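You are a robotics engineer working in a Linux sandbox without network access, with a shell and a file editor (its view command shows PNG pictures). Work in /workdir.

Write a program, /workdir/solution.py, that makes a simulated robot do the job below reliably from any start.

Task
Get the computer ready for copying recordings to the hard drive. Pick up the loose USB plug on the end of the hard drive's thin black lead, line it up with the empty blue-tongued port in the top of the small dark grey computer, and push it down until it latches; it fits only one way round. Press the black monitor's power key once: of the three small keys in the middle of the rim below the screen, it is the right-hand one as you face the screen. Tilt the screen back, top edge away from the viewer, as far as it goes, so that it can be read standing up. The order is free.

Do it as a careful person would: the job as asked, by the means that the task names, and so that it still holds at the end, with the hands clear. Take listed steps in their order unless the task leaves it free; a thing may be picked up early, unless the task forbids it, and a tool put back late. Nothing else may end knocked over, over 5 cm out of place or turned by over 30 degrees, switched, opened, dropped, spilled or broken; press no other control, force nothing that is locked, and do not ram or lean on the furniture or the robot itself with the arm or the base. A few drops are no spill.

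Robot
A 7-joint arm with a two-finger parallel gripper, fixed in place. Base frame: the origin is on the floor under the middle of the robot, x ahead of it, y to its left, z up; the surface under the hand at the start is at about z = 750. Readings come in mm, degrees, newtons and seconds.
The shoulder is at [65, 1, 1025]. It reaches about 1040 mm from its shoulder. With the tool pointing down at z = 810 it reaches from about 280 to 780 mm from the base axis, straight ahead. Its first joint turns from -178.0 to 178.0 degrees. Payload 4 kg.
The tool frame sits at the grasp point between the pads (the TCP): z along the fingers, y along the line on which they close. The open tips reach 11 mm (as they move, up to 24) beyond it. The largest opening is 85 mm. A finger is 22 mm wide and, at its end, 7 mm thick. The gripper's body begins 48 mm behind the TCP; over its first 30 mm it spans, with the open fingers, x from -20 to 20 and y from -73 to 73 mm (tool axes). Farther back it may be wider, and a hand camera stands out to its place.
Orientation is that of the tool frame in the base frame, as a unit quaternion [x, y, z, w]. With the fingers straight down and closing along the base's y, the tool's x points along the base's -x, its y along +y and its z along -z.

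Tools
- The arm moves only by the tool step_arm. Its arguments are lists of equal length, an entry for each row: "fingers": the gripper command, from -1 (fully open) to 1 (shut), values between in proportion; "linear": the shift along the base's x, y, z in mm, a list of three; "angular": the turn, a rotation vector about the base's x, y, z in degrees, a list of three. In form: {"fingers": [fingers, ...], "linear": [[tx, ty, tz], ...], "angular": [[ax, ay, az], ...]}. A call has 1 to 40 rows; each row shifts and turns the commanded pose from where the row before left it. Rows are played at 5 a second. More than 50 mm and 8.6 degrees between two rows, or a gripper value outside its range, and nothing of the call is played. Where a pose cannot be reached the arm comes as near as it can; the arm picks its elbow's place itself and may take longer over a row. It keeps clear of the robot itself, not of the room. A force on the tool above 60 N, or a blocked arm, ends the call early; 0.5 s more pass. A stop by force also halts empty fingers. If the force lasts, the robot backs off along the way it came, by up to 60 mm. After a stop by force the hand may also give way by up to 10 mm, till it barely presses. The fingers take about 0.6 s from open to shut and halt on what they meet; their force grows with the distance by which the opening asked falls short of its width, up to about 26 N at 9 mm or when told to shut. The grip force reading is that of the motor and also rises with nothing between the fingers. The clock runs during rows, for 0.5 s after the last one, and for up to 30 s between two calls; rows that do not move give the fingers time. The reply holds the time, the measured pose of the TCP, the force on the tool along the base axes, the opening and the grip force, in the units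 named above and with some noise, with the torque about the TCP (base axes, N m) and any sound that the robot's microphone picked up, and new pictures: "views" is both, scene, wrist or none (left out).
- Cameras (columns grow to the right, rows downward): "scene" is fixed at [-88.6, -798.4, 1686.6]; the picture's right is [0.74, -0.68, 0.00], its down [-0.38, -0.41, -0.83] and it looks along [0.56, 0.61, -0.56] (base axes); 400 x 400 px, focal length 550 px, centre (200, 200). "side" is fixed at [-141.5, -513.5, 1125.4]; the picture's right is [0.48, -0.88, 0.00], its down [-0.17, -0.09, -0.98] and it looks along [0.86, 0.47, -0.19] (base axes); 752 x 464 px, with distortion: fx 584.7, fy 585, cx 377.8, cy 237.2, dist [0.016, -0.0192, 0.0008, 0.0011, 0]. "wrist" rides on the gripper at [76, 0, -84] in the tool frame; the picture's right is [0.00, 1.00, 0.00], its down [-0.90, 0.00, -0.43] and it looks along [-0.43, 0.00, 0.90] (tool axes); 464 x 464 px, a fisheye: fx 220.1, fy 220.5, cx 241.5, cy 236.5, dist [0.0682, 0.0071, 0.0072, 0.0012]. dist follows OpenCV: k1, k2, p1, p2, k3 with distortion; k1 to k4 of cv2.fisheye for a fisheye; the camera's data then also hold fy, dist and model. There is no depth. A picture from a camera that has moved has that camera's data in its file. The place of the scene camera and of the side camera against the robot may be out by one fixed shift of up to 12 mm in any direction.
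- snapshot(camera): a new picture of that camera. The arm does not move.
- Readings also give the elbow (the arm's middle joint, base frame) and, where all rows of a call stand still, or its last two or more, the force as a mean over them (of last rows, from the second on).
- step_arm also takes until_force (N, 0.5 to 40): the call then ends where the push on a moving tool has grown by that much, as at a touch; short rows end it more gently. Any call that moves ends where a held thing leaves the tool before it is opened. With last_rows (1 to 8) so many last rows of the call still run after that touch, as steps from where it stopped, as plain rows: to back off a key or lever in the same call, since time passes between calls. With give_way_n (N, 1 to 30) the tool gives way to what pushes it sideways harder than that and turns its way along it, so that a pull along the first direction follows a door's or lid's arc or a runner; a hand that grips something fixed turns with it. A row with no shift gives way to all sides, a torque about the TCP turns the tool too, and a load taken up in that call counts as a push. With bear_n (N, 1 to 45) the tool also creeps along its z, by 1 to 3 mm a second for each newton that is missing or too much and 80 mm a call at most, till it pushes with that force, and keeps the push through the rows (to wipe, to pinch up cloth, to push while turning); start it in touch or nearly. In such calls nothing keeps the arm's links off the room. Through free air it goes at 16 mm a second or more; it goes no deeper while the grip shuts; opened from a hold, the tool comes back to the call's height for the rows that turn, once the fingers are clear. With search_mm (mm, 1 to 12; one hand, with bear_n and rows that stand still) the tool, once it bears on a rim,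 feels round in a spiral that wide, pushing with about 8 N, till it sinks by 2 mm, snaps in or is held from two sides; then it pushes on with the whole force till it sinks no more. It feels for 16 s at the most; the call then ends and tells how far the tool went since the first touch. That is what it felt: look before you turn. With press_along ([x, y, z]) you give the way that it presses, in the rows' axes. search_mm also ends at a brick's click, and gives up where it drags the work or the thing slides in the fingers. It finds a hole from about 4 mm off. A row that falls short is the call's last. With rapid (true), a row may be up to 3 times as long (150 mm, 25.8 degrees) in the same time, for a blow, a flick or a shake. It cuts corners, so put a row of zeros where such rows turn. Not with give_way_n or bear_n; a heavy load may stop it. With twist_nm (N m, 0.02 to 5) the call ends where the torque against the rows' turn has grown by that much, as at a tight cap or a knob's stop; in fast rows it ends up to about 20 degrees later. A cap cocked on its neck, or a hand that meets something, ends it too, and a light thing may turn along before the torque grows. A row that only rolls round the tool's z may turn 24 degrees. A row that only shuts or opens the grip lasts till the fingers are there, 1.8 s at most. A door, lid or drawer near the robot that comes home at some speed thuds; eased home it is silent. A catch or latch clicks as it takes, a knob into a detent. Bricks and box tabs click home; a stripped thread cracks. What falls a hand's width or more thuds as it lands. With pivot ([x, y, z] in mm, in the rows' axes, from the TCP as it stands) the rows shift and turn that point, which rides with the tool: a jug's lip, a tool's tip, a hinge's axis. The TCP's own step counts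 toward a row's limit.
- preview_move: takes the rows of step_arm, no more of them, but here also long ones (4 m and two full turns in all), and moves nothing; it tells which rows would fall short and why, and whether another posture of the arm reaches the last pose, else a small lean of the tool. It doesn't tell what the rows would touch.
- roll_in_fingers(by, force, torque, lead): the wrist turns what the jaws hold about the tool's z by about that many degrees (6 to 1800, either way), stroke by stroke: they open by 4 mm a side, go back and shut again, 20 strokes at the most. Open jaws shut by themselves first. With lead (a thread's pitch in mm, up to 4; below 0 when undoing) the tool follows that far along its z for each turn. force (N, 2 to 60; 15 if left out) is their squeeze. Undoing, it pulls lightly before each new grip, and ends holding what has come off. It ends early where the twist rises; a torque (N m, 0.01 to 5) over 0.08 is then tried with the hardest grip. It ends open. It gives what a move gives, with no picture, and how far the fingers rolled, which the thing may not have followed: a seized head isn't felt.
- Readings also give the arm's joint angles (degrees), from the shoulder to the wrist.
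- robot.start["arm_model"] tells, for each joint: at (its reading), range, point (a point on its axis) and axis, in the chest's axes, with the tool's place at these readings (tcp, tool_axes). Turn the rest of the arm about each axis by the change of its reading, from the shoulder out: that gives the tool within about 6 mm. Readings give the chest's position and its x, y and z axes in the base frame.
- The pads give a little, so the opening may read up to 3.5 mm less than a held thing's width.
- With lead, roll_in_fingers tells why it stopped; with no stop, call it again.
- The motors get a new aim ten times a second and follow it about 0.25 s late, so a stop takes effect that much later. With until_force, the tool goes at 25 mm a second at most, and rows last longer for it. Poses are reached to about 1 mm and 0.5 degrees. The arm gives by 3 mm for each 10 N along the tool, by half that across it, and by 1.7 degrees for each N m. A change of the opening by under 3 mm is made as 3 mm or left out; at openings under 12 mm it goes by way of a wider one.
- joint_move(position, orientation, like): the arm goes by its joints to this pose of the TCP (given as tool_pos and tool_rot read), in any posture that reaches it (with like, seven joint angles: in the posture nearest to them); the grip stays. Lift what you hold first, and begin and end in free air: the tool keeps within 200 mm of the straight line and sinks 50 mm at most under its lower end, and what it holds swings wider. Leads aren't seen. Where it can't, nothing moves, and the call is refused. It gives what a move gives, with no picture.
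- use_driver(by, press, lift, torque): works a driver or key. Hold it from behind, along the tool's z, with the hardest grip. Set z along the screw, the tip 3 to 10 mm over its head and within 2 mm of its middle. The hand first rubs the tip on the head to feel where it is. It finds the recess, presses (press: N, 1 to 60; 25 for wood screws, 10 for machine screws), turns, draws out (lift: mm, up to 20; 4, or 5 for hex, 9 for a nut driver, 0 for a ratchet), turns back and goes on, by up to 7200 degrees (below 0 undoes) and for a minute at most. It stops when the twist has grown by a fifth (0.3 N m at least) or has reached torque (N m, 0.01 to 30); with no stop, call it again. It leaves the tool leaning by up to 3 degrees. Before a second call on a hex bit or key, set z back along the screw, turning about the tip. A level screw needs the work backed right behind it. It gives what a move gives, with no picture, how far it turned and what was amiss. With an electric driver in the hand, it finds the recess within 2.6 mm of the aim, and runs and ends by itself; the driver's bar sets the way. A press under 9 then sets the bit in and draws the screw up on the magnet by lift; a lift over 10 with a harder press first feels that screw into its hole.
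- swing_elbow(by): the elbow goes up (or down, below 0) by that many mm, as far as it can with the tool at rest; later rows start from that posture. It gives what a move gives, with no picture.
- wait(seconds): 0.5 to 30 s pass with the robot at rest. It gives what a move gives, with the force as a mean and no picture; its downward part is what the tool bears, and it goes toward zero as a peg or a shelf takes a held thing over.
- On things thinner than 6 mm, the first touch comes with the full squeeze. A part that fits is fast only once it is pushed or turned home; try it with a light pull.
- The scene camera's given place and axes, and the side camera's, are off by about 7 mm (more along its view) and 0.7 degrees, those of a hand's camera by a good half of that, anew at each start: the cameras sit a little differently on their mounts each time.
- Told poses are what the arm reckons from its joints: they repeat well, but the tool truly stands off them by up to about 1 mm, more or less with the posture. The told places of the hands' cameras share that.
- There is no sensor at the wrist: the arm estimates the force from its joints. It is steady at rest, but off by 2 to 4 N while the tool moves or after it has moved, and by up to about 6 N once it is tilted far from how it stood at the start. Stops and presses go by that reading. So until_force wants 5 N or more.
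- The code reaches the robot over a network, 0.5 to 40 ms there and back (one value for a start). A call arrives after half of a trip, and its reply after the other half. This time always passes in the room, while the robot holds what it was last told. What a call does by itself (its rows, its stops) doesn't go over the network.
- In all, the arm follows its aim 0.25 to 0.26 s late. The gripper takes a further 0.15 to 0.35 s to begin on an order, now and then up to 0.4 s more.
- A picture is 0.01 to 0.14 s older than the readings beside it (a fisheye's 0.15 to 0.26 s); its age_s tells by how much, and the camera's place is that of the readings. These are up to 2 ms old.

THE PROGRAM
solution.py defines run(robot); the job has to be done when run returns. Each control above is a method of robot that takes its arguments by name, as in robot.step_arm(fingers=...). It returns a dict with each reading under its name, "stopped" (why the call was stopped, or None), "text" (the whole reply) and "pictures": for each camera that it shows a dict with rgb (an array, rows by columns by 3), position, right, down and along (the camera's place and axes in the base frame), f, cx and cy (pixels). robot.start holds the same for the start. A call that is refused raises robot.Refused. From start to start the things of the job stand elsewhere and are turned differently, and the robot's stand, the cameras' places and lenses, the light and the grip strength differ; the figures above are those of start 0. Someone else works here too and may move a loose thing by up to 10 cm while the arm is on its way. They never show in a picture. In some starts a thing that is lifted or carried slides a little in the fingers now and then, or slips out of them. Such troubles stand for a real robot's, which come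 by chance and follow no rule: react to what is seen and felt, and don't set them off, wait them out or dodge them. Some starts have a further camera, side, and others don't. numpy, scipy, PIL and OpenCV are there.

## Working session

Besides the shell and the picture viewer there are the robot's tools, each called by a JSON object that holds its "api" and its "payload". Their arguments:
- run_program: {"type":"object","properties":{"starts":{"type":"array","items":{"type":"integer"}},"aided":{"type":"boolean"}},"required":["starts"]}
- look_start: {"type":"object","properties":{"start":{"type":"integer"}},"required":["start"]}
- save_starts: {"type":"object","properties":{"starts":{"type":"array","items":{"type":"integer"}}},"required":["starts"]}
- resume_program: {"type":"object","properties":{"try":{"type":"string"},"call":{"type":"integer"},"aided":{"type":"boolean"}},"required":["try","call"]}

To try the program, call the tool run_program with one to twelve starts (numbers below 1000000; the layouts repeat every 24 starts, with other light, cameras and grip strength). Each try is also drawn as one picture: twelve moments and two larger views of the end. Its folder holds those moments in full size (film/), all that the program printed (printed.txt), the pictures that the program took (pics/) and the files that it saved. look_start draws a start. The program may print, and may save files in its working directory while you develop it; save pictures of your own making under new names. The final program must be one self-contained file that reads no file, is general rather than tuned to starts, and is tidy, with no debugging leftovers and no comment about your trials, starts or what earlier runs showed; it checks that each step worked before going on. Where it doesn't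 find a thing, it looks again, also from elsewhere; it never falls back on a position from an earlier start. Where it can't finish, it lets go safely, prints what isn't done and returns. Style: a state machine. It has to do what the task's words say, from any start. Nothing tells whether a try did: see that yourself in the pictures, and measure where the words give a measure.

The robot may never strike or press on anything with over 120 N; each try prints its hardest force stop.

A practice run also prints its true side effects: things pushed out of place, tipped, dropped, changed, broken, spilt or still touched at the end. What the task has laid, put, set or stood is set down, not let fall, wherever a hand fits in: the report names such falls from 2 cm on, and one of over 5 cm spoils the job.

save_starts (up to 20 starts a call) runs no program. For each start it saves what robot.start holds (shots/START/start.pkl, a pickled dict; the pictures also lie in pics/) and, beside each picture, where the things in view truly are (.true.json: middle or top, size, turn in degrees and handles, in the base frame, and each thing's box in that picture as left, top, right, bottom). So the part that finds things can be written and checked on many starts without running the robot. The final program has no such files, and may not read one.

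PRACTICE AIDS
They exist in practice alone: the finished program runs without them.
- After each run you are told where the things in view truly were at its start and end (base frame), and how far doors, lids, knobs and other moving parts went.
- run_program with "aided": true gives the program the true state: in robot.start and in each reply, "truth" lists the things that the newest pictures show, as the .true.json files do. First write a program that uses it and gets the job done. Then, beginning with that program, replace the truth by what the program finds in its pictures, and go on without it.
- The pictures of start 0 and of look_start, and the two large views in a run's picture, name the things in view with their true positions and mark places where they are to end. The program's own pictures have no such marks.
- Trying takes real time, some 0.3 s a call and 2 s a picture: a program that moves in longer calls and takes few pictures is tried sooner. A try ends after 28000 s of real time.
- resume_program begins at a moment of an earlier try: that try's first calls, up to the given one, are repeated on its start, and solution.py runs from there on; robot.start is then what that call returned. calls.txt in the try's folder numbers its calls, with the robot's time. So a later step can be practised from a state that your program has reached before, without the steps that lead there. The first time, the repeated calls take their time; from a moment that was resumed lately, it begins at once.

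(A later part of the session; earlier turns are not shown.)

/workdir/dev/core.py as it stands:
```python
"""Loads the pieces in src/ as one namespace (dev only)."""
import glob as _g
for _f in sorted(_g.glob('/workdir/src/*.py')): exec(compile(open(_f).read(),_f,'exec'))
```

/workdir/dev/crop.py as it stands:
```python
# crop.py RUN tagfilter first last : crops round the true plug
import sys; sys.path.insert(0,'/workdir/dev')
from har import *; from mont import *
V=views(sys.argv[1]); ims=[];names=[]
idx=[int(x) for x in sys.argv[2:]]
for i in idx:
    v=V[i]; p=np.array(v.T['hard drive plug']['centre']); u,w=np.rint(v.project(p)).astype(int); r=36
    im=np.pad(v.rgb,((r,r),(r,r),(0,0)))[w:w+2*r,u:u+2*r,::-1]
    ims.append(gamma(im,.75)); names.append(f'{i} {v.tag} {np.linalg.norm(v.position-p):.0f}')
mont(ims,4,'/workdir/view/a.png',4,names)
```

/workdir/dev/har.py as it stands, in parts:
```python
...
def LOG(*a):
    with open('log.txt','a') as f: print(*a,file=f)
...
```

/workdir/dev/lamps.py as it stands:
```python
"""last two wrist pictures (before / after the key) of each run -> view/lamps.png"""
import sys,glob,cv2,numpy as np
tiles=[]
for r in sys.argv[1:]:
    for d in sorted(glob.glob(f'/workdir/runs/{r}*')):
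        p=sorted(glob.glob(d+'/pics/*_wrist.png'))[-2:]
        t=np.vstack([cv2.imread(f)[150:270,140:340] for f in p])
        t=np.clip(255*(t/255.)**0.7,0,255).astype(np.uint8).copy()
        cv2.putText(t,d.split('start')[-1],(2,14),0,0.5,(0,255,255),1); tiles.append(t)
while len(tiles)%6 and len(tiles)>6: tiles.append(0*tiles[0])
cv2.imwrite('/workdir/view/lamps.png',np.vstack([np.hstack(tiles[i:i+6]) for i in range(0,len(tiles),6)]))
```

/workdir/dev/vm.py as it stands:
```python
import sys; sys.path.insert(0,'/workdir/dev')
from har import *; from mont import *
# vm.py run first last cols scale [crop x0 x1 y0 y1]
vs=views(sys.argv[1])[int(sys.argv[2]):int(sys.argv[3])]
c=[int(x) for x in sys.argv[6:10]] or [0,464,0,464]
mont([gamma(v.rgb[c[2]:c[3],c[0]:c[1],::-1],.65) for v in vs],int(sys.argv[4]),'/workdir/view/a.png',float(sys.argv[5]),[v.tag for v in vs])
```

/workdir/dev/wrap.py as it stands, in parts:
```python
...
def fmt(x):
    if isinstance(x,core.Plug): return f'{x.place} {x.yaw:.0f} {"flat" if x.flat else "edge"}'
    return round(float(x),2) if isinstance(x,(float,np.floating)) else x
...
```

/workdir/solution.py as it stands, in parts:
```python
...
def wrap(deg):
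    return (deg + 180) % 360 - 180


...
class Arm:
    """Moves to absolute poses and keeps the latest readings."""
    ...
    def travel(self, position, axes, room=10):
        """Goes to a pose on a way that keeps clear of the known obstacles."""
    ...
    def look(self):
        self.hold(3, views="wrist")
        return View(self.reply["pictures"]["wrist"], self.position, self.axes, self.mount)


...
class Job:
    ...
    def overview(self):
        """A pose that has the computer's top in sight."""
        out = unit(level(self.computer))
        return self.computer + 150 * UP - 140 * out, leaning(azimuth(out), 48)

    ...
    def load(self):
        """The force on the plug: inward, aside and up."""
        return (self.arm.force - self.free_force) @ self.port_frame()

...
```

{"api": "run_program", "payload": {"starts": [204,212,215,216,217,218,219,221,225,227,230,237]}}

```text
start 204: the program ran to its end; ended at 317 s after 168 calls; force stops 0; side effects: none; picture: runs/061_start204/film.png
truly, at the start (base frame, mm): hard drive plug middle [236.0, -460.0, 757.0], turned -12.0 degrees; small computer middle [670.0, -479.0, 815.0], turned -123.0 degrees; monitor power key middle [228.0, -721.0, 820.0], slid to -0.0 (shut 0.0, open 1.0); monitor screen middle [249.0, -721.0, 962.0], turned to 0.0 degrees (shut -15.0, open 4.0); side cutting pliers middle [88.0, -482.0, 757.0], turned -135.0 degrees; pliers handle middle [145.0, -538.0, 758.0], turned to -0.0 degrees (shut 0.0, open 62.0)
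truly, at the end (base frame, mm): hard drive plug middle [624.0, -419.0, 891.0], turned -122.0 degrees; small computer middle [670.0, -479.0, 815.0], turned -123.0 degrees; monitor power key middle [206.0, -716.0, 836.0], slid to -0.0 (shut 0.0, open 1.0); monitor screen middle [262.0, -725.0, 968.0], turned to -15.0 degrees (shut -15.0, open 4.0)
truly, parts that move: monitor power key slides from 0 (shut) to 1 (open) mm: -0 at the start, -0 to -0 on the way, -0 at the end; monitor screen turns from -15 (shut) to 4 (open) degrees: 0 at the start, -15 to 0.3 on the way, -15 at the end; pliers handle turns from 0 (shut) to 62 (open) degrees: -0 at the start, -0 to -0 on the way, -0 at the end; computer power button slides from 0 (shut) to 2 (open) mm: -0 at the start, -0 to -0 on the way, -0 at the end; capo lever turns from 0 (shut) to -24 (open) degrees: 0 at the start, 0 to 0 on the way, 0 at the end; spruce ukulele c string tuning peg turns from 0 (shut) to 360 (open) degrees: -0 at the start, -0 to -0 on the way, -0 at the end; spruce ukulele e string tuning peg turns from 0 (shut) to 360 (open) degrees: 0 at the start, 0 to 0 on the way, 0 at the end; spruce ukulele g string tuning peg turns from 0 (shut) to 360 (open) degrees: -0 at the start, -0 to -0 on the way, -0 at the end

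start 212: the program ran to its end; ended at 324 s after 176 calls; force stops 0; side effects: none; picture: runs/061_start212/film.png
truly, at the start (base frame, mm): hard drive plug middle [442.0, -159.0, 757.0], turned 33.0 degrees; small computer middle [916.0, 160.0, 815.0], turned -165.0 degrees; monitor screen middle [636.0, -334.0, 962.0], turned to 0.0 degrees (shut -15.0, open 4.0); hard drive lead middle [540.0, -27.0, 753.0]; tuner display middle [516.0, -295.0, 800.0], turned to -0.0 degrees (shut -150.0, open 150.0)
truly, at the end (base frame, mm): hard drive plug middle [921.0, 234.0, 891.0], turned -165.0 degrees; small computer middle [916.0, 160.0, 815.0], turned -165.0 degrees; monitor power key middle [602.0, -361.0, 836.0], slid to -0.0 (shut 0.0, open 1.0); monitor screen middle [649.0, -328.0, 968.0], turned to -15.0 degrees (shut -15.0, open 4.0)
truly, parts that move: monitor screen turns from -15 (shut) to 4 (open) degrees: 0 at the start, -15 to 0.2 on the way, -15 at the end; tuner display turns from -150 (shut) to 150 (open) degrees: -0 at the start, -0 to -0 on the way, -0 at the end; computer power button slides from 0 (shut) to 2 (open) mm: -0 at the start, -0 to -0 on the way, -0 at the end; capo lever turns from 0 (shut) to -24 (open) degrees: 0 at the start, 0 to 0 on the way, 0 at the end; spruce ukulele c string tuning peg turns from 0 (shut) to 360 (open) degrees: -0 at the start, -0 to -0 on the way, -0 at the end; spruce ukulele g string tuning peg turns from 0 (shut) to 360 (open) degrees: -0 at the start, -0 to -0 on the way, -0 at the end; spruce ukulele e string tuning peg turns from 0 (shut) to 360 (open) degrees: 0 at the start, 0 to 0 on the way, 0 at the end; pliers handle turns from 0 (shut) to 62 (open) degrees: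 -0 at the start, -0 to -0 on the way, -0 at the end

start 215: the program ran to its end; ended at 313 s after 168 calls; force stops 0; side effects: none; picture: runs/061_start215/film.png
truly, at the start (base frame, mm): hard drive plug middle [200.0, -495.0, 757.0], turned -12.0 degrees; small computer middle [688.0, -568.0, 815.0], turned -141.0 degrees; monitor screen middle [214.0, -757.0, 962.0], turned to 0.0 degrees (shut -15.0, open 4.0)
truly, at the end (base frame, mm): hard drive plug middle [664.0, -497.0, 891.0], turned -141.0 degrees; small computer middle [688.0, -568.0, 815.0], turned -141.0 degrees; monitor screen middle [227.0, -761.0, 968.0], turned to -15.0 degrees (shut -15.0, open 4.0)
truly, parts that move: monitor screen turns from -15 (shut) to 4 (open) degrees: 0 at the start, -15 to 0.3 on the way, -15 at the end; computer power button slides from 0 (shut) to 2 (open) mm: -0 at the start, -0 to -0 on the way, -0 at the end; capo lever turns from 0 (shut) to -24 (open) degrees: 0 at the start, 0 to 0 on the way, 0 at the end; tuner display turns from -150 (shut) to 150 (open) degrees: -0 at the start, -0 to -0 on the way, -0 at the end; monitor brighter key slides from 0 (shut) to 1 (open) mm: -0 at the start, -0 to -0 on the way, -0 at the end; pliers handle turns from 0 (shut) to 62 (open) degrees: -0 at the start, -0 to -0 on the way, -0 at the end; mahogany ukulele c string tuning peg turns from 0 (shut) to 360 (open) degrees: -0 at the start, -0 to -0 on the way, -0 at the end; mahogany ukulele g string tuning peg turns from 0 (shut) to 360 (open) degrees: -0 at the start, -0 to -0 on the way, -0 at the end

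start 216: the program ran to its end; ended at 301 s after 165 calls; force stops 0; side effects: none; picture: runs/061_start216/film.png
truly, at the start (base frame, mm): hard drive plug middle [442.0, -159.0, 757.0], turned 33.0 degrees; small computer middle [878.0, 175.0, 815.0], turned 172.0 degrees; monitor power key middle [621.0, -348.0, 820.0], slid to -0.0 (shut 0.0, open 1.0); monitor screen middle [636.0, -334.0, 962.0], turned to 0.0 degrees (shut -15.0, open 4.0); tuner display middle [516.0, -295.0, 800.0], turned to -0.0 degrees (shut -150.0, open 150.0); monitor dimmer key middle [599.0, -312.0, 820.0], slid to -0.0 (shut 0.0, open 1.0); pliers handle middle [433.0, -278.0, 758.0], turned to -0.0 degrees (shut 0.0, open 62.0); mahogany ukulele g string tuning peg middle [445.0, -348.0, 776.0], turned to -0.0 degrees (shut 0.0, open 360.0); mahogany ukulele c string tuning peg middle [460.0, -318.0, 768.0], turned to -0.0 degrees (shut 0.0, open 360.0); clip tuner middle [513.0, -304.0, 774.0], turned -26.0 degrees; side cutting pliers middle [353.0, -279.0, 757.0], turned -90.0 degrees; monitor brighter key middle [610.0, -330.0, 820.0], slid to -0.0 (shut 0.0, open 1.0); nail clipper lever middle [437.0, -393.0, 768.0], turned to -0.0 degrees (shut 0.0, open 28.0); long white string offcut middle [314.0, -342.0, 754.0]; nail clipper middle [436.0, -387.0, 756.0], turned -80.0 degrees; monitor middle [660.0, -320.0, 844.0], turned -59.0 degrees
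truly, at the end (base frame, mm): hard drive plug middle [913.0, 241.0, 891.0], turned 173.0 degrees; small computer middle [878.0, 175.0, 815.0], turned 172.0 degrees; monitor power key middle [603.0, -363.0, 836.0], slid to -0.0 (shut 0.0, open 1.0); monitor screen middle [649.0, -329.0, 968.0], turned to -15.0 degrees (shut -15.0, open 4.0)
truly, parts that move: monitor power key slides from 0 (shut) to 1 (open) mm: -0 at the start, -0 to -0 on the way, -0 at the end; monitor screen turns from -15 (shut) to 4 (open) degrees: 0 at the start, -15 to 0.3 on the way, -15 at the end; tuner display turns from -150 (shut) to 150 (open) degrees: -0 at the start, -0 to -0 on the way, -0 at the end; monitor dimmer key slides from 0 (shut) to 1 (open) mm: -0 at the start, -0 to -0 on the way, -0 at the end; pliers handle turns from 0 (shut) to 62 (open) degrees: -0 at the start, -0 to -0 on the way, -0 at the end; mahogany ukulele g string tuning peg turns from 0 (shut) to 360 (open) degrees: -0 at the start, -0 to -0 on the way, -0 at the end; mahogany ukulele c string tuning peg turns from 0 (shut) to 360 (open) degrees: -0 at the start, -0 to -0 on the way, -0 at the end; monitor brighter key slides from 0 (shut) to 1 (open) mm: -0 at the start, -0 to -0 on the way, -0 at the end

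start 217: the program ran to its end; ended at 322 s after 173 calls; force stops 0; side effects: none; picture: runs/061_start217/film.png
truly, at the start (base frame, mm): hard drive plug middle [442.0, -159.0, 757.0], turned 33.0 degrees; small computer middle [895.0, 124.0, 815.0], turned -179.0 degrees; monitor power key middle [621.0, -348.0, 820.0], slid to -0.0 (shut 0.0, open 1.0); monitor screen middle [636.0, -334.0, 962.0], turned to 0.0 degrees (shut -15.0, open 4.0)
truly, at the end (base frame, mm): hard drive plug middle [920.0, 194.0, 891.0], turned -179.0 degrees; small computer middle [895.0, 124.0, 815.0], turned -179.0 degrees; monitor power key middle [603.0, -362.0, 836.0], slid to -0.0 (shut 0.0, open 1.0); monitor screen middle [649.0, -328.0, 968.0], turned to -15.0 degrees (shut -15.0, open 4.0)
truly, parts that move: monitor power key slides from 0 (shut) to 1 (open) mm: -0 at the start, -0 to -0 on the way, -0 at the end; monitor screen turns from -15 (shut) to 4 (open) degrees: 0 at the start, -15 to 0.4 on the way, -15 at the end; computer power button slides from 0 (shut) to 2 (open) mm: -0 at the start, -0 to -0 on the way, -0 at the end; capo lever turns from 0 (shut) to -24 (open) degrees: 0 at the start, 0 to 0 on the way, 0 at the end; spruce ukulele e string tuning peg turns from 0 (shut) to 360 (open) degrees: 0 at the start, 0 to 0 on the way, 0 at the end; spruce ukulele a string tuning peg turns from 0 (shut) to 360 (open) degrees: 0 at the start, 0 to 0 on the way, 0 at the end; tuner display turns from -150 (shut) to 150 (open) degrees: -0 at the start, -0 to -0 on the way, -0 at the end; pliers handle turns from 0 (shut) to 62 (open) degrees: -0 at the start, -0 to -0 on the way, -0 at the end

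start 218: the program ran to its end; ended at 316 s after 172 calls; force stops 0; side effects: none; picture: runs/061_start218/film.png
truly, at the start (base frame, mm): hard drive plug middle [442.0, -159.0, 757.0], turned 33.0 degrees; small computer middle [887.0, 132.0, 815.0], turned -98.0 degrees; monitor power key middle [621.0, -348.0, 820.0], slid to -0.0 (shut 0.0, open 1.0); monitor screen middle [636.0, -334.0, 962.0], turned to 0.0 degrees (shut -15.0, open 4.0); tuner display middle [516.0, -295.0, 800.0], turned to -0.0 degrees (shut -150.0, open 150.0); mahogany ukulele g string tuning peg middle [445.0, -349.0, 776.0], turned to -0.0 degrees (shut 0.0, open 360.0); side cutting pliers middle [352.0, -279.0, 757.0], turned -90.0 degrees; mahogany ukulele c string tuning peg middle [460.0, -318.0, 768.0], turned to -0.0 degrees (shut 0.0, open 360.0); medium white string offcut middle [336.0, -358.0, 756.0]; pliers handle middle [433.0, -278.0, 758.0], turned to -0.0 degrees (shut 0.0, open 62.0); long white string offcut middle [314.0, -342.0, 754.0]; nail clipper lever middle [437.0, -393.0, 768.0], turned to -0.0 degrees (shut 0.0, open 28.0); medium white string offcut middle [422.0, -297.0, 752.0]; clip tuner middle [513.0, -304.0, 774.0], turned -26.0 degrees; string packet flap middle [407.0, -382.0, 756.0], turned to 0.0 degrees (shut 0.0, open 88.0); monitor dimmer key middle [599.0, -312.0, 820.0], slid to -0.0 (shut 0.0, open 1.0)
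truly, at the end (base frame, mm): hard drive plug middle [821.0, 167.0, 891.0], turned -97.0 degrees; small computer middle [887.0, 132.0, 815.0], turned -98.0 degrees; monitor power key middle [603.0, -363.0, 836.0], slid to -0.0 (shut 0.0, open 1.0); monitor screen middle [649.0, -329.0, 968.0], turned to -15.0 degrees (shut -15.0, open 4.0)
truly, parts that move: monitor power key slides from 0 (shut) to 1 (open) mm: -0 at the start, -0 to -0 on the way, -0 at the end; monitor screen turns from -15 (shut) to 4 (open) degrees: 0 at the start, -15 to 0.4 on the way, -15 at the end; tuner display turns from -150 (shut) to 150 (open) degrees: -0 at the start, -0 to -0 on the way, -0 at the end; mahogany ukulele g string tuning peg turns from 0 (shut) to 360 (open) degrees: -0 at the start, -0 to -0 on the way, -0 at the end; mahogany ukulele c string tuning peg turns from 0 (shut) to 360 (open) degrees: -0 at the start, -0 to -0 on the way, -0 at the end; pliers handle turns from 0 (shut) to 62 (open) degrees: -0 at the start, -0 to -0 on the way, -0 at the end; nail clipper lever turns from 0 (shut) to 28 (open) degrees: -0 at the start, -0 to -0 on the way, -0 at the end; string packet flap turns from 0 (shut) to 88 (open) degrees: 0 at the start, 0 to 0 on the way, 0 at the end

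start 219: the program ran to its end; ended at 330 s after 175 calls; force stops 0; side effects: none; picture: runs/061_start219/film.png
truly, at the start (base frame, mm): hard drive plug middle [442.0, -159.0, 757.0], turned 33.0 degrees; small computer middle [881.0, 111.0, 815.0], turned -98.0 degrees; monitor power key middle [621.0, -348.0, 820.0], slid to -0.0 (shut 0.0, open 1.0); monitor screen middle [636.0, -334.0, 962.0], turned to 0.0 degrees (shut -15.0, open 4.0); hard drive lead middle [540.0, -27.0, 753.0]; external hard drive middle [690.0, -25.0, 758.0], turned -90.0 degrees
truly, at the end (base frame, mm): hard drive plug middle [815.0, 144.0, 891.0], turned -97.0 degrees; small computer middle [881.0, 111.0, 815.0], turned -98.0 degrees; monitor power key middle [602.0, -360.0, 836.0], slid to -0.0 (shut 0.0, open 1.0); monitor screen middle [648.0, -327.0, 968.0], turned to -15.0 degrees (shut -15.0, open 4.0)
truly, parts that move: monitor power key slides from 0 (shut) to 1 (open) mm: -0 at the start, -0 to -0 on the way, -0 at the end; monitor screen turns from -15 (shut) to 4 (open) degrees: 0 at the start, -15 to 0.4 on the way, -15 at the end; computer power button slides from 0 (shut) to 2 (open) mm: -0 at the start, -0 to -0 on the way, -0 at the end; capo lever turns from 0 (shut) to -24 (open) degrees: 0 at the start, 0 to 0 on the way, 0 at the end; spruce ukulele e string tuning peg turns from 0 (shut) to 360 (open) degrees: 0 at the start, 0 to 0 on the way, 0 at the end; spruce ukulele a string tuning peg turns from 0 (shut) to 360 (open) degrees: 0 at the start, 0 to 0 on the way, 0 at the end; monitor dimmer key slides from 0 (shut) to 1 (open) mm: -0 at the start, -0 to -0 on the way, -0 at the end; tuner display turns from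 -150 (shut) to 150 (open) degrees: -0 at the start, -0 to -0 on the way, -0 at the end

start 221: the program ran to its end; ended at 330 s after 178 calls; force stops 0; side effects: none; picture: runs/061_start221/film.png
truly, at the start (base frame, mm): hard drive plug middle [442.0, -209.0, 757.0], turned 33.0 degrees; small computer middle [851.0, 60.0, 815.0], turned 178.0 degrees; monitor power key middle [621.0, -398.0, 820.0], slid to -0.0 (shut 0.0, open 1.0); monitor screen middle [636.0, -384.0, 962.0], turned to 0.0 degrees (shut -15.0, open 4.0)
truly, at the end (base frame, mm): hard drive plug middle [878.0, 129.0, 891.0], turned 178.0 degrees; small computer middle [851.0, 60.0, 815.0], turned 178.0 degrees; monitor power key middle [603.0, -412.0, 836.0], slid to -0.0 (shut 0.0, open 1.0); monitor screen middle [649.0, -379.0, 968.0], turned to -15.0 degrees (shut -15.0, open 4.0)
truly, parts that move: monitor power key slides from 0 (shut) to 1 (open) mm: -0 at the start, -0 to -0 on the way, -0 at the end; monitor screen turns from -15 (shut) to 4 (open) degrees: 0 at the start, -15 to 0.3 on the way, -15 at the end; tuner display turns from -150 (shut) to 150 (open) degrees: -0 at the start, -0 to -0 on the way, -0 at the end; monitor dimmer key slides from 0 (shut) to 1 (open) mm: -0 at the start, -0 to -0 on the way, -0 at the end; monitor brighter key slides from 0 (shut) to 1 (open) mm: -0 at the start, -0 to -0 on the way, -0 at the end; tuner power button slides from 0 (shut) to 1 (open) mm: -0 at the start, -0 to -0 on the way, -0 at the end; computer power button slides from 0 (shut) to 2 (open) mm: -0 at the start, -0 to -0 on the way, -0 at the end; capo lever turns from 0 (shut) to -24 (open) degrees: 0 at the start, 0 to 0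 on the way, 0 at the end
survey: the monitor is not in sight

start 225: the program ran to its end; ended at 326 s after 176 calls; force stops 0; side effects: none; picture: runs/061_start225/film.png
truly, at the start (base frame, mm): hard drive plug middle [442.0, -159.0, 757.0], turned 33.0 degrees; small computer middle [886.0, 126.0, 815.0], turned -82.0 degrees; monitor screen middle [636.0, -334.0, 962.0], turned to 0.0 degrees (shut -15.0, open 4.0); side cutting pliers middle [353.0, -279.0, 757.0], turned -90.0 degrees; tuner display middle [516.0, -295.0, 800.0], turned to -0.0 degrees (shut -150.0, open 150.0)
truly, at the end (base frame, mm): hard drive plug middle [814.0, 141.0, 891.0], turned -82.0 degrees; small computer middle [886.0, 126.0, 815.0], turned -82.0 degrees; monitor screen middle [648.0, -328.0, 968.0], turned to -15.0 degrees (shut -15.0, open 4.0)
truly, parts that move: monitor screen turns from -15 (shut) to 4 (open) degrees: 0 at the start, -15 to 0.4 on the way, -15 at the end; tuner display turns from -150 (shut) to 150 (open) degrees: -0 at the start, -0 to -0 on the way, -0 at the end; computer power button slides from 0 (shut) to 2 (open) mm: -0 at the start, -0 to -0 on the way, -0 at the end; capo lever turns from 0 (shut) to -24 (open) degrees: 0 at the start, 0 to 0 on the way, 0 at the end; spruce ukulele c string tuning peg turns from 0 (shut) to 360 (open) degrees: -0 at the start, -0 to -0 on the way, -0 at the end; spruce ukulele g string tuning peg turns from 0 (shut) to 360 (open) degrees: -0 at the start, -0 to -0 on the way, -0 at the end; spruce ukulele e string tuning peg turns from 0 (shut) to 360 (open) degrees: 0 at the start, 0 to 0 on the way, 0 at the end; pliers handle turns from 0 (shut) to 62 (open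) degrees: -0 at the start, -0 to -0 on the way, -0 at the end

start 227: the program ran to its end; ended at 328 s after 178 calls; force stops 0; side effects: none; picture: runs/061_start227/film.png
truly, at the start (base frame, mm): hard drive plug middle [442.0, -159.0, 757.0], turned 33.0 degrees; small computer middle [888.0, 133.0, 815.0], turned -176.0 degrees; monitor power key middle [621.0, -348.0, 820.0], slid to -0.0 (shut 0.0, open 1.0); monitor screen middle [636.0, -334.0, 962.0], turned to 0.1 degrees (shut -15.0, open 4.0)
truly, at the end (base frame, mm): hard drive plug middle [908.0, 204.0, 891.0], turned -176.0 degrees; small computer middle [888.0, 133.0, 815.0], turned -176.0 degrees; monitor power key middle [602.0, -360.0, 836.0], slid to -0.0 (shut 0.0, open 1.0); monitor screen middle [648.0, -327.0, 968.0], turned to -15.0 degrees (shut -15.0, open 4.0)
truly, parts that move: monitor power key slides from 0 (shut) to 1 (open) mm: -0 at the start, -0 to -0 on the way, -0 at the end; monitor screen turns from -15 (shut) to 4 (open) degrees: 0.1 at the start, -15 to 0.2 on the way, -15 at the end; computer power button slides from 0 (shut) to 2 (open) mm: -0 at the start, -0 to -0 on the way, -0 at the end; capo lever turns from 0 (shut) to -24 (open) degrees: 0 at the start, 0 to 0 on the way, 0 at the end; spruce ukulele g string tuning peg turns from 0 (shut) to 360 (open) degrees: -0 at the start, -0 to -0 on the way, -0 at the end; spruce ukulele e string tuning peg turns from 0 (shut) to 360 (open) degrees: 0 at the start, 0 to 0 on the way, 0 at the end; spruce ukulele a string tuning peg turns from 0 (shut) to 360 (open) degrees: 0 at the start, 0 to 0 on the way, 0 at the end; monitor dimmer key slides from 0 (shut) to 1 (open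) mm: -0 at the start, -0 to -0 on the way, -0 at the end

start 230: the program ran to its end; ended at 305 s after 170 calls; force stops 0; side effects: none; picture: runs/061_start230/film.png
truly, at the start (base frame, mm): hard drive plug middle [442.0, -209.0, 757.0], turned 33.0 degrees; small computer middle [893.0, 60.0, 815.0], turned -177.0 degrees; monitor power key middle [621.0, -398.0, 820.0], slid to -0.0 (shut 0.0, open 1.0); monitor screen middle [636.0, -384.0, 962.0], turned to 0.0 degrees (shut -15.0, open 4.0); long white string offcut middle [314.0, -392.0, 754.0]; side cutting pliers middle [353.0, -329.0, 757.0], turned -90.0 degrees; medium white string offcut middle [336.0, -408.0, 756.0]; torn plain string sleeve middle [298.0, -469.0, 752.0], its own corners [[246.0, -434.0, 752.0], [258.0, -517.0, 752.0], [340.0, -521.0, 752.0], [343.0, -414.0, 752.0]], 100% lying open; long white string offcut middle [283.0, -493.0, 755.0]
truly, at the end (base frame, mm): hard drive plug middle [913.0, 131.0, 891.0], turned -175.0 degrees; small computer middle [893.0, 60.0, 815.0], turned -177.0 degrees; monitor power key middle [602.0, -410.0, 836.0], slid to -0.0 (shut 0.0, open 1.0); monitor screen middle [649.0, -377.0, 968.0], turned to -15.0 degrees (shut -15.0, open 4.0)
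truly, parts that move: monitor power key slides from 0 (shut) to 1 (open) mm: -0 at the start, -0 to -0 on the way, -0 at the end; monitor screen turns from -15 (shut) to 4 (open) degrees: 0 at the start, -15 to 0.2 on the way, -15 at the end; monitor dimmer key slides from 0 (shut) to 1 (open) mm: -0 at the start, -0 to -0 on the way, -0 at the end; monitor brighter key slides from 0 (shut) to 1 (open) mm: -0 at the start, -0 to -0 on the way, -0 at the end; tuner display turns from -150 (shut) to 150 (open) degrees: -0 at the start, -0 to -0 on the way, -0 at the end; computer power button slides from 0 (shut) to 2 (open) mm: -0 at the start, -0 to -0 on the way, -0 at the end; capo lever turns from 0 (shut) to -24 (open) degrees: 0 at the start, 0 to 0 on the way, 0 at the end; spruce ukulele g string tuning peg turns from 0 (shut) to 360 (open) degrees: -0 at the start, -0 to -0 on the way, -0 at the end

start 237: the program ran to its end; ended at 339 s after 193 calls; force stops 0; side effects: none; picture: runs/061_start237/film.png
truly, at the start (base frame, mm): hard drive plug middle [442.0, -209.0, 757.0], turned 33.0 degrees; small computer middle [905.0, 158.0, 815.0], turned -95.0 degrees; monitor power key middle [621.0, -398.0, 820.0], slid to -0.0 (shut 0.0, open 1.0); monitor screen middle [636.0, -384.0, 962.0], turned to 0.0 degrees (shut -15.0, open 4.0)
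truly, at the end (base frame, mm): hard drive plug middle [836.0, 188.0, 891.0], turned -94.0 degrees; small computer middle [905.0, 158.0, 815.0], turned -95.0 degrees; monitor power key middle [602.0, -410.0, 836.0], slid to -0.0 (shut 0.0, open 1.0); monitor screen middle [648.0, -378.0, 968.0], turned to -15.0 degrees (shut -15.0, open 4.0)
truly, parts that move: monitor power key slides from 0 (shut) to 1 (open) mm: -0 at the start, -0 to -0 on the way, -0 at the end; monitor screen turns from -15 (shut) to 4 (open) degrees: 0 at the start, -15 to 0.2 on the way, -15 at the end; tuner display turns from -150 (shut) to 150 (open) degrees: -0 at the start, -0 to -0 on the way, -0 at the end; computer power button slides from 0 (shut) to 2 (open) mm: -0 at the start, -0 to -0 on the way, -0 at the end; capo lever turns from 0 (shut) to -24 (open) degrees: 0 at the start, 0 to 0 on the way, 0 at the end; spruce ukulele e string tuning peg turns from 0 (shut) to 360 (open) degrees: 0 at the start, 0 to 0 on the way, 0 at the end; spruce ukulele a string tuning peg turns from 0 (shut) to 360 (open) degrees: 0 at the start, 0 to 0 on the way, 0 at the end; pliers handle turns from 0 (shut) to 62 (open) degrees: -0 at the start, -0 to -0 on the way, -0 at the end
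```

```bash
cd /workdir && python3 dev/lamps.py 061; cat dev/wrap.py; cat dev/sol_dev.py; cat dev/ins.sh dev/ks.py
```

```text
"""Dev wrapper: runs the job with logging."""
import sys,traceback; sys.path.insert(0,'/workdir/dev')
from har import *
import core
np.set_printoptions(precision=1,suppress=True,linewidth=200)
def fmt(x):
    if isinstance(x,core.Plug): return f'{x.place} {x.yaw:.0f} {"flat" if x.flat else "edge"}'
    return round(float(x),2) if isinstance(x,(float,np.floating)) else x
def devrun(robot,prepare=None):
    spy=Spy(robot); cur=['?']; J=[None]
    core.note=lambda *a: LOG('  #',*map(fmt,a))
    look=core.Arm.look
    def look2(a):
        v=keep(look(a),cur[0],spy); t={x['name']:x for x in a.reply.get('truth',[])}.get('hard drive plug')
        if t: LOG('  # plug',t['centre'],t['foot_top_z'],'in tool',a.axes.T@(t['centre']-a.position))
        return v
    core.Arm.look=look2
    for name in 'find_plug find_port find_top label_shows find_lamp'.split():
        def w(f,name=name):
            def g(*a,**k):
                r=f(*a,**k); LOG('  #',name,*(map(fmt,r) if isinstance(r,tuple) else [fmt(r)])); return r
            return g
        setattr(core,name,w(getattr(core,name)))
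    job=core.Job(spy); state=prepare(job) if prepare else job.next_part
    try:
        while state:
            cur[0]=state.__name__; LOG('==',cur[0],'call',spy.n)
            with open('states.pkl','ab') as f: pickle.dump((spy.n,cur[0],snap(job)),f)
            try: state=state()
            except (core.Trouble,robot.Refused) as e:
                LOG('!!',cur[0],e); print(cur[0],str(e)[:80]); state=job.recover
        LOG('END',list(job.parts)); print('END',list(job.parts))
    except Exception: LOG('CRASH',traceback.format_exc()); print('CRASH')
def snap(job):
    d={k:v for k,v in vars(job).items() if k not in('robot','arm','parts','carry','bring_plug','desk_view')}
    d={k:(('Plug',)+tuple(v) if isinstance(v,core.Plug) else v) for k,v in d.items()}
    d['_parts']={k:v[1] for k,v in job.parts.items()}; a=job.arm
    d['_arm']=dict(mount=a.mount,fingers=a.fingers,aim=a.aim); d['_obs']={k:vars(b) for k,b in a.planner.obstacles.items()}
    return d
def resumer(run,call,*also):
    def prepare(job):
        with open(f'/workdir/runs/{run}/states.pkl','rb') as f:
            found=None
            while True:
                try: n,name,d=pickle.load(f)
                except EOFError: break
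                if n==call: found=name,d
        name,d=found
        job.arm.planner=core.Planner(pickle.load(open(f'/workdir/shots/{int(run.split("start")[1])%24}/start.pkl','rb'))) if 'arm_model' not in job.robot.start else job.arm.planner
        for k in list(job.parts):
            if k in d['_parts']: job.parts[k][1]=d['_parts'][k]
            else: del job.parts[k]
        vars(job.arm).update(d['_arm'])
        for k,b in d['_obs'].items(): o=core.Box.__new__(core.Box); vars(o).update(b); job.arm.planner.obstacles[k]=o
        vars(job).update({k:(core.Plug(*v[1:]) if isinstance(v,tuple) and isinstance(v[0],str) else v) for k,v in d.items() if k[0]!='_'})
        if 'edge' in d: job.corner=d['edge']
        job.desk_view=next((v for r in (run,*also) for v in views(r) if v.tag=='choose_spot'),None)
        return getattr(job,name,None)
    return prepare

def inject_drops(job,plan):
    """plan: list of (state name, n-th carry in it, share of the way); each is used once, in order."""
    plan=list(plan); carry=job.carry; a=job.arm
    def carry2(position,axes,step):
        import inspect
        name=inspect.stack()[1].function
        if plan and plan[0][0]==name and plan[0][1]==len(job.trail):
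            share=plan.pop(0)[2]; rv=core.Rotation.from_matrix(axes@a.axes.T).as_rotvec()
            a.go(a.position+share*(position-a.position),core.Rotation.from_rotvec(share*rv).as_matrix()@a.axes,step)
            a.grip(30); a.grip(0); LOG('!! INJECTED drop at',a.position); raise core.Trouble('dropped')
        carry(position,axes,step)
    job.carry=carry2
import sys; sys.path.insert(0,'/workdir/dev')
from wrap import *
def run(robot): devrun(robot)
#!/bin/bash
# ins.sh RUN.. : insertion summary
for r in "$@"; do L=/workdir/runs/$r/log.txt
echo -n "$r: sweeps $(grep -c '== sweep' $L) drop $(grep -B1 '== push_home' $L | grep nudge | sed 's/.*nudge \(\[[^]]*\]\).*/\1/' | tr -s ' ' | tr '\n' ' ') pushes $(sed -n '/== push_home/,/== let_go/p' $L | grep -c nudge) last $(grep -B1 '== let_go' $L | grep nudge | sed 's/.*nudge //' | tr -s ' ') L $(grep '# label' $L | awk '{printf "%s ",$3}') port $(grep '# find_port' $L | tail -1 | awk '{print $3}') $(grep -o "heard: click.*'" $L | tr '\n' ' ') $(grep '!!' $L | cut -c1-60 | tr '\n' ' ')"; echo; done
import sys,collections
R=[l.split()[2:] for l in open(f'/workdir/runs/{sys.argv[1]}/log.txt') if '# K' in l]
I=collections.defaultdict(list)
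for r in R: I[tuple(r[:-3])].append(r[-3]+r[-2])
for k in I: print(k,' '.join(I[k]))
print(' '.join(r[-1] for r in R[:24]))
```

View /workdir/view/lamps.png

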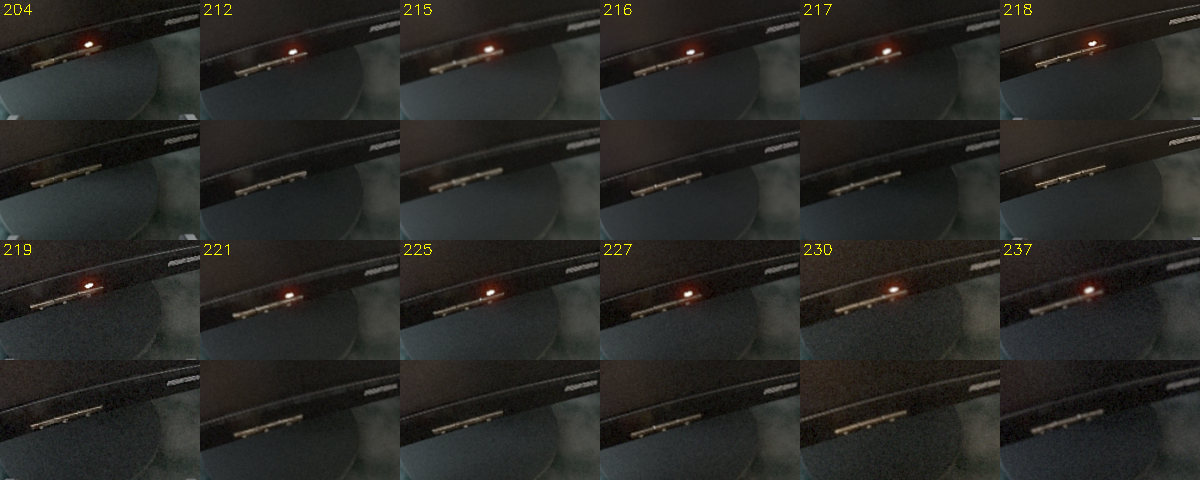

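```bash
cd /workdir && cp solution.py dev/final_061.py && python3 - <<'EOF'
p='/workdir/dev/wrap.py'; s=open(p).read()
s=s.replace("""        return v
    core.Arm.look=look2""","""        d={x['name']:x for x in a.reply.get('truth',[])}.get('external hard drive')
        if d: DRIVE.append(d); LOG('  # drive',d['centre'],d.get('yaw_deg',d.get('turn')))
        return v
    core.Arm.look=look2""")
s=s.replace("def fmt(x):","DRIVE=[]\ndef fmt(x):")
s=s.replace("""        LOG('END',list(job.parts)); print('END',list(job.parts))
""","""        LOG('END',list(job.parts)); print('END',list(job.parts))
        if DRIVE and not job.parts:
            cur[0]='end'
            try: job.arm.travel(*job.overview()); job.arm.look(); LOG('DRIVE',DRIVE[0],DRIVE[-1])
            except Exception as e: LOG('no drive look',e)
""")
open(p,'w').write(s)
EOF
python3 - <<'EOF'
import json,glob
for f in glob.glob('/workdir/shots/3/pics/*.true.json'):
    d=json.load(open(f)); d=d if isinstance(d,list) else d.get('things',d)
    for t in d:
        if isinstance(t,dict) and t.get('name')=='external hard drive': print(t)
EOF
grep -n "ray" dev/core.py dev/har.py dev/vm.py dev/crop.py | head -5; cp dev/sol_dev.py solution.py
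```

```text
dev/crop.py:7:    v=V[i]; p=np.array(v.T['hard drive plug']['centre']); u,w=np.rint(v.project(p)).astype(int); r=36
```

```bash
cd /workdir && grep -l "external hard drive" shots/*/pics/*.true.json | head -3; f=$(grep -l "external hard drive" shots/*/pics/*.true.json | head -1); python3 - "$f" <<'EOF'
import json,sys
d=json.load(open(sys.argv[1])); print(type(d), list(d)[:3] if isinstance(d,dict) else '')
for t in (d if isinstance(d,list) else sum([v for v in d.values() if isinstance(v,list)],[])):
    if isinstance(t,dict) and t.get('name')=='external hard drive': print(t)
EOF
```

```text
shots/15/pics/000_scene.true.json
shots/15/pics/000_side.true.json
shots/15/pics/000_wrist.true.json
<class 'dict'> ['time_s', 'things']
{'name': 'external hard drive', 'centre': [690.0, -25.0, 758.0], 'size': [80.0, 116.0, 16.0], 'yaw': -90.0, 'tilt': 0, 'foot_top_z': [750.0, 766.0], 'box': [179, 240, 204, 278]}
```

```bash
cd /workdir && sed -i "s/d.get('yaw_deg',d.get('turn'))/d['yaw']/" dev/wrap.py && grep -n "drive" dev/wrap.py | cut -c1-150
```

```text
15:        v=keep(look(a),cur[0],spy); t={x['name']:x for x in a.reply.get('truth',[])}.get('hard drive plug')
17:        d={x['name']:x for x in a.reply.get('truth',[])}.get('external hard drive')
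18:        if d: DRIVE.append(d); LOG('  # drive',d['centre'],d['yaw'])
39:            except Exception as e: LOG('no drive look',e)
```

{"api": "run_program", "payload": {"starts": [210,221,212], "aided": true}}

```text
start 210: the program ran to its end; ended at 327 s after 171 calls; force stops 0; side effects: none; picture: runs/062_start210/film.png
truly, at the start (base frame, mm): hard drive plug middle [442.0, 41.0, 757.0], turned 33.0 degrees; small computer middle [810.0, 333.0, 815.0], turned -92.0 degrees; monitor screen middle [636.0, -134.0, 962.0], turned to 0.0 degrees (shut -15.0, open 4.0); tuner display middle [516.0, -95.0, 800.0], turned to -0.0 degrees (shut -150.0, open 150.0); mahogany ukulele g string tuning peg middle [445.0, -149.0, 776.0], turned to -0.0 degrees (shut 0.0, open 360.0); nail clipper lever middle [437.0, -193.0, 768.0], turned to -0.0 degrees (shut 0.0, open 28.0); mahogany ukulele c string tuning peg middle [460.0, -118.0, 768.0], turned to -0.0 degrees (shut 0.0, open 360.0); mahogany ukulele a string tuning peg middle [521.0, -186.0, 776.0], turned to -0.0 degrees (shut 0.0, open 360.0); clip tuner middle [513.0, -104.0, 774.0], turned -26.0 degrees; nail clipper middle [436.0, -187.0, 756.0], turned -80.0 degrees; mahogany ukulele e string tuning peg middle [536.0, -155.0, 767.0], turned to -0.0 degrees (shut 0.0, open 360.0); mahogany ukulele g string middle [366.0, -366.0, 818.0], slid to 0.0 (shut 0.0, open 3.0); mahogany ukulele c string middle [376.0, -371.0, 818.0], slid to 0.0 (shut 0.0, open 3.0); pliers handle middle [433.0, -78.0, 758.0], turned to -0.0 degrees (shut 0.0, open 62.0); mahogany ukulele e string middle [386.0, -376.0, 818.0], slid to 0.0 (shut 0.0, open 3.0); opened string packet middle [366.0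, -214.0, 755.0], turned -52.0 degrees
truly, at the end (base frame, mm): hard drive plug middle [741.0, 360.0, 891.0], turned -91.0 degrees; small computer middle [810.0, 333.0, 815.0], turned -92.0 degrees; monitor screen middle [648.0, -127.0, 968.0], turned to -15.0 degrees (shut -15.0, open 4.0); computer power button middle [739.0, 293.0, 881.0], slid to -0.0 (shut 0.0, open 2.0); hard drive lead middle [679.0, 331.0, 823.0]; video plug middle [868.0, 260.0, 895.0], turned -92.0 degrees; external hard drive middle [702.0, 202.0, 758.0], turned -119.0 degrees; monitor video lead middle [764.0, 91.0, 785.0]; capo lever middle [739.0, 465.0, 755.0], turned to 0.0 degrees (shut 0.0, open -24.0); ukulele capo middle [733.0, 492.0, 755.0], turned -90.0 degrees; monitor cord middle [759.0, 41.0, 763.0]; spruce ukulele c string tuning peg middle [633.0, 539.0, 766.0], turned to -0.0 degrees (shut 0.0, open 360.0); computer plug middle [1018.0, 140.0, 880.0], turned -90.0 degrees; computer cord middle [970.0, 199.0, 778.0]; spruce ukulele g string tuning peg middle [632.0, 573.0, 774.0], turned to -0.0 degrees (shut 0.0, open 360.0); spruce ukulele e string tuning peg middle [548.0, 539.0, 765.0], turned to 0.0 degrees (shut 0.0, open 360.0)
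truly, parts that move: monitor screen turns from -15 (shut) to 4 (open) degrees: 0 at the start, -15 to 0.2 on the way, -15 at the end; tuner display turns from -150 (shut) to 150 (open) degrees: -0 at the start, -0 to -0 on the way, -0 at the end; mahogany ukulele g string tuning peg turns from 0 (shut) to 360 (open) degrees: -0 at the start, -0 to -0 on the way, -0 at the end; nail clipper lever turns from 0 (shut) to 28 (open) degrees: -0 at the start, -0 to -0 on the way, -0 at the end; mahogany ukulele c string tuning peg turns from 0 (shut) to 360 (open) degrees: -0 at the start, -0 to -0 on the way, -0 at the end; mahogany ukulele a string tuning peg turns from 0 (shut) to 360 (open) degrees: -0 at the start, -0 to -0 on the way, -0 at the end; mahogany ukulele e string tuning peg turns from 0 (shut) to 360 (open) degrees: -0 at the start, -0 to -0 on the way, -0 at the end; mahogany ukulele g string slides from 0 (shut) to 3 (open) mm: 0 at the start, 0 to 0 on the way, 0 at the end
END []

start 221: the program ran to its end; ended at 331 s after 181 calls; force stops 0; side effects: none; picture: runs/062_start221/film.png
truly, at the start (base frame, mm): hard drive plug middle [442.0, -209.0, 757.0], turned 33.0 degrees; small computer middle [851.0, 60.0, 815.0], turned 178.0 degrees; monitor power key middle [621.0, -398.0, 820.0], slid to -0.0 (shut 0.0, open 1.0); monitor screen middle [636.0, -384.0, 962.0], turned to 0.0 degrees (shut -15.0, open 4.0)
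truly, at the end (base frame, mm): hard drive plug middle [877.0, 129.0, 891.0], turned 179.0 degrees; small computer middle [851.0, 60.0, 815.0], turned 178.0 degrees; monitor power key middle [602.0, -410.0, 836.0], slid to -0.0 (shut 0.0, open 1.0); monitor screen middle [648.0, -378.0, 968.0], turned to -15.0 degrees (shut -15.0, open 4.0); video plug middle [778.0, 2.0, 895.0], turned 178.0 degrees; hard drive lead middle [750.0, 56.0, 847.0]; computer power button middle [811.0, 131.0, 881.0], slid to -0.0 (shut 0.0, open 2.0); external hard drive middle [695.0, -55.0, 758.0], turned -110.0 degrees; capo lever middle [739.0, 215.0, 755.0], turned to 0.0 degrees (shut 0.0, open -24.0); monitor video lead middle [732.0, -169.0, 789.0]; ukulele capo middle [732.0, 242.0, 755.0], turned -90.0 degrees; computer cord middle [911.0, -98.0, 787.0]; computer plug middle [1018.0, -110.0, 880.0], turned -90.0 degrees; monitor cord middle [759.0, -209.0, 763.0]; spruce ukulele e string tuning peg middle [548.0, 289.0, 765.0], turned to 0.0 degrees (shut 0.0, open 360.0); spruce ukulele a string tuning peg middle [548.0, 323.0, 774.0], turned to 0.0 degrees (shut 0.0, open 360.0)
truly, parts that move: monitor power key slides from 0 (shut) to 1 (open) mm: -0 at the start, -0 to -0 on the way, -0 at the end; monitor screen turns from -15 (shut) to 4 (open) degrees: 0 at the start, -15 to 0.3 on the way, -15 at the end; tuner display turns from -150 (shut) to 150 (open) degrees: -0 at the start, -0 to -0 on the way, -0 at the end; monitor dimmer key slides from 0 (shut) to 1 (open) mm: -0 at the start, -0 to -0 on the way, -0 at the end; monitor brighter key slides from 0 (shut) to 1 (open) mm: -0 at the start, -0 to -0 on the way, -0 at the end; tuner power button slides from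 0 (shut) to 1 (open) mm: -0 at the start, -0 to -0 on the way, -0 at the end; computer power button slides from 0 (shut) to 2 (open) mm: -0 at the start, -0 to -0 on the way, -0 at the end; capo lever turns from 0 (shut) to -24 (open) degrees: 0 at the start, 0 to 0 on the way, 0 at the end
survey the monitor is not in sight
END []

start 212: the program ran to its end; ended at 332 s after 178 calls; force stops 0; side effects: none; picture: runs/062_start212/film.png
truly, at the start (base frame, mm): hard drive plug middle [442.0, -159.0, 757.0], turned 33.0 degrees; small computer middle [916.0, 160.0, 815.0], turned -165.0 degrees; monitor screen middle [636.0, -334.0, 962.0], turned to 0.0 degrees (shut -15.0, open 4.0); hard drive lead middle [540.0, -27.0, 753.0]; tuner display middle [516.0, -295.0, 800.0], turned to -0.0 degrees (shut -150.0, open 150.0)
truly, at the end (base frame, mm): hard drive plug middle [922.0, 234.0, 891.0], turned -164.0 degrees; small computer middle [916.0, 160.0, 815.0], turned -165.0 degrees; monitor screen middle [648.0, -328.0, 968.0], turned to -15.0 degrees (shut -15.0, open 4.0); video plug middle [864.0, 83.0, 895.0], turned -165.0 degrees; computer power button middle [857.0, 216.0, 881.0], slid to -0.0 (shut 0.0, open 2.0); hard drive lead middle [815.0, 163.0, 844.0]; external hard drive middle [736.0, 18.0, 758.0], turned -147.0 degrees; capo lever middle [739.0, 265.0, 755.0], turned to 0.0 degrees (shut 0.0, open -24.0); ukulele capo middle [732.0, 292.0, 755.0], turned -90.0 degrees; computer plug middle [1018.0, -60.0, 880.0], turned -90.0 degrees; monitor video lead middle [758.0, -101.0, 786.0]; computer cord middle [973.0, -29.0, 776.0]; stubby screwdriver middle [925.0, 370.0, 766.0], turned -65.0 degrees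; headphones middle [905.0, 300.0, 1377.0], turned -90.0 degrees; monitor cord middle [759.0, -159.0, 763.0]; wax tin lid middle [785.0, 435.0, 768.0], turned -90.0 degrees
truly, parts that move: monitor screen turns from -15 (shut) to 4 (open) degrees: 0 at the start, -15 to 0.5 on the way, -15 at the end; tuner display turns from -150 (shut) to 150 (open) degrees: -0 at the start, -0 to -0 on the way, -0 at the end; computer power button slides from 0 (shut) to 2 (open) mm: -0 at the start, -0 to -0 on the way, -0 at the end; capo lever turns from 0 (shut) to -24 (open) degrees: 0 at the start, 0 to 0 on the way, 0 at the end; spruce ukulele c string tuning peg turns from 0 (shut) to 360 (open) degrees: -0 at the start, -0 to -0 on the way, -0 at the end; spruce ukulele g string tuning peg turns from 0 (shut) to 360 (open) degrees: -0 at the start, -0 to -0 on the way, -0 at the end; spruce ukulele e string tuning peg turns from 0 (shut) to 360 (open) degrees: 0 at the start, 0 to 0 on the way, 0 at the end; pliers handle turns from 0 (shut) to 62 (open) degrees: -0 at the start, -0 to -0 on the way, -0 at the end
END []
```

```bash
cd /workdir && for r in 210 221 212; do echo "--- $r"; grep -n "^==\|# drive\|find_top" runs/062_start$r/log.txt | awk '/==/{st=$2; next} {print st, $0}' | cut -c1-110 | uniq -f2 | head -40; done; dev/ins.sh 062_start210 062_start221 062_start212; sed -n 95,215p runs/060_start210/calls.txt | awk '{printf "%s:%s:%s ", $1,$2,substr($4,1,1)}'
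```

```text
--- 210
survey 18:  # find_top 0.49 [810.6 331.5 880. ] 90
survey 19:  # find_top 0.46 [ 632.8 -141.2 1115. ] 30.0
survey 20:  # find_top 0.45 [ 634.1 -140.4 1115. ] 30.5
find_port 27:  # drive [690.0, 175.0, 758.0] -90.0
let_go 177:  # drive [702.0, 202.0, 758.0] -119.0
find_key 189:  # find_top 0.51 [ 634.5 -140.2 1115. ] 30.5
find_key 190:  # find_top 0.47 [ 634.5 -140.2 1115. ] 29.75
withdraw 297:  # drive [702.0, 202.0, 758.0] -119.0
--- 221
survey 17:  # find_top 0.56 [846.3  54.9 880. ] 177
survey 18:  # find_top 0.34 [ 635.  -395.6 1115. ] 31.5
survey 19:  # find_top 0.32 [ 633.5 -393.1 1115. ] 30.75
survey 44:  # find_top 0.59 [846.4  57.9 880. ] 177
survey 45:  # find_top 0.5 [ 630.  -392.1 1115. ] 30.0
survey 46:  # find_top 0.51 [ 631.3 -391.3 1115. ] 30.25
find_port 54:  # drive [690.0, -75.0, 758.0] -90.0
let_go 205:  # drive [695.0, -55.0, 758.0] -110.0
find_key 217:  # find_top 0.55 [ 631.7 -391.1 1115. ] 30.25
find_key 218:  # find_top 0.51 [ 631.7 -391.1 1115. ] 30.5
withdraw 328:  # drive [695.0, -55.0, 758.0] -110.0
--- 212
survey 18:  # find_top 0.52 [913.2 155.7 880. ] 15
survey 19:  # find_top 0.41 [ 631.5 -335.8 1115. ] 30.0
survey 20:  # find_top 0.41 [ 630.2 -336.6 1115. ] 30.25
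find_port 27:  # drive [690.0, -25.0, 758.0] -90.0
bring_plug 114:  # drive [715.0, 1.0, 758.0] -121.0
let_go 191:  # drive [736.0, 18.0, 758.0] -147.0
find_key 203:  # find_top 0.55 [ 633.7 -341.5 1115. ] 30.25
find_key 204:  # find_top 0.48 [ 632.9 -340.2 1115. ] 30.0
withdraw 318:  # drive [736.0, 18.0, 758.0] -147.0
062_start210: sweeps 1 drop [ 2.3 -0.2 -2.5]  pushes 9 last [ 1.8 0.8 -11.5] [ 1.1 2. 12.8]  L 0.3  port 0.75 heard: click'  
062_start221: sweeps 1 drop [-0.9 0.4 -3. ]  pushes 11 last [ -0.5 0.3 -11.7] [ 0.4 0.7 15. ]  L 0.2  port 0.82 heard: click'  !! survey the monitor is not in sight 
062_start212: sweeps 1 drop [-0.5 0.7 -3.2]  pushes 12 last [ 0.9 0.7 -12.6] [-0.3 -2. 14.7]  L 0.24  port 0.84 heard: click'  
95:199.2:s 96:200.4:s 97:201.5:s 98:202.8:s 99:204.9:s 100:206.5:s 101:211.3:s 102:212.4:s 103:213.6:s 104:214.7:s 105:215.8:s 106:217.0:s 107:218.1:s 108:219.2:s 109:220.4:s 110:221.5:s 111:222.6:s 112:223.8:s 113:224.9:s 114:226.0:s 115:227.2:s 116:228.3:s 117:229.4:s 118:230.6:s 119:231.7:s 120:232.8:s 121:233.9:s 122:235.1:s 123:236.2:s 124:237.3:s 125:238.5:s 126:239.6:s 127:240.7:s 128:241.9:s 129:243.0:s 130:244.1:s 131:245.3:s 132:246.4:s 133:247.7:s 134:248.9:s 135:250.0:s 136:251.1:s 137:252.3:s 138:253.4:s 139:254.5:s 140:255.7:s 141:256.8:s 142:257.9:s 143:259.1:s 144:260.2:s 145:261.3:s 146:262.4:s 147:263.6:s 148:264.7:s 149:265.9:s 150:267.0:s 151:268.5:s 152:269.2:s 153:272.0:j 154:274.6:j 155:275.3:s 156:278.6:s 157:281.6:s 158:282.9:s 159:284.9:s 160:286.8:s 161:288.3:s 162:289.2:s 163:291.4:s 164:292.9:s 165:294.4:s 166:295.4:s 167:296.9:s 168:299.6:j 169:302.2:j 170:303.3:s 171:307.5:j 172:308.6:s 173:309.9:j 174:311.1:s 175:313.7:j 176:316.4:j 177:317.5:s 178:320.5:s 179:321.6:s 180:323.1:s 181:325.3:s 182:327.4:s 183:331.5:s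 184:332.7:s 185:333.6:s 186:334.3:s 187:336.2:s 188:338.2:s 189:339.7:s 190:340.6:s 191:343.0:s 192:344.5:s 193:346.1:s 194:347.1:s 195:348.7:s 196:351.3:j 197:353.9:j 198:355.0:s 199:359.1:j 200:360.2:s 201:361.5:j 202:362.6:s 203:363.7:j 204:364.9:s 205:367.3:j 206:369.8:j 207:370.9:s 208:373.7:s 209:374.8:s 210:376.6:s 211:378.7:s 212:380.8:s 213:385.0:s 214:386.1:s 215:388.0:s 
```

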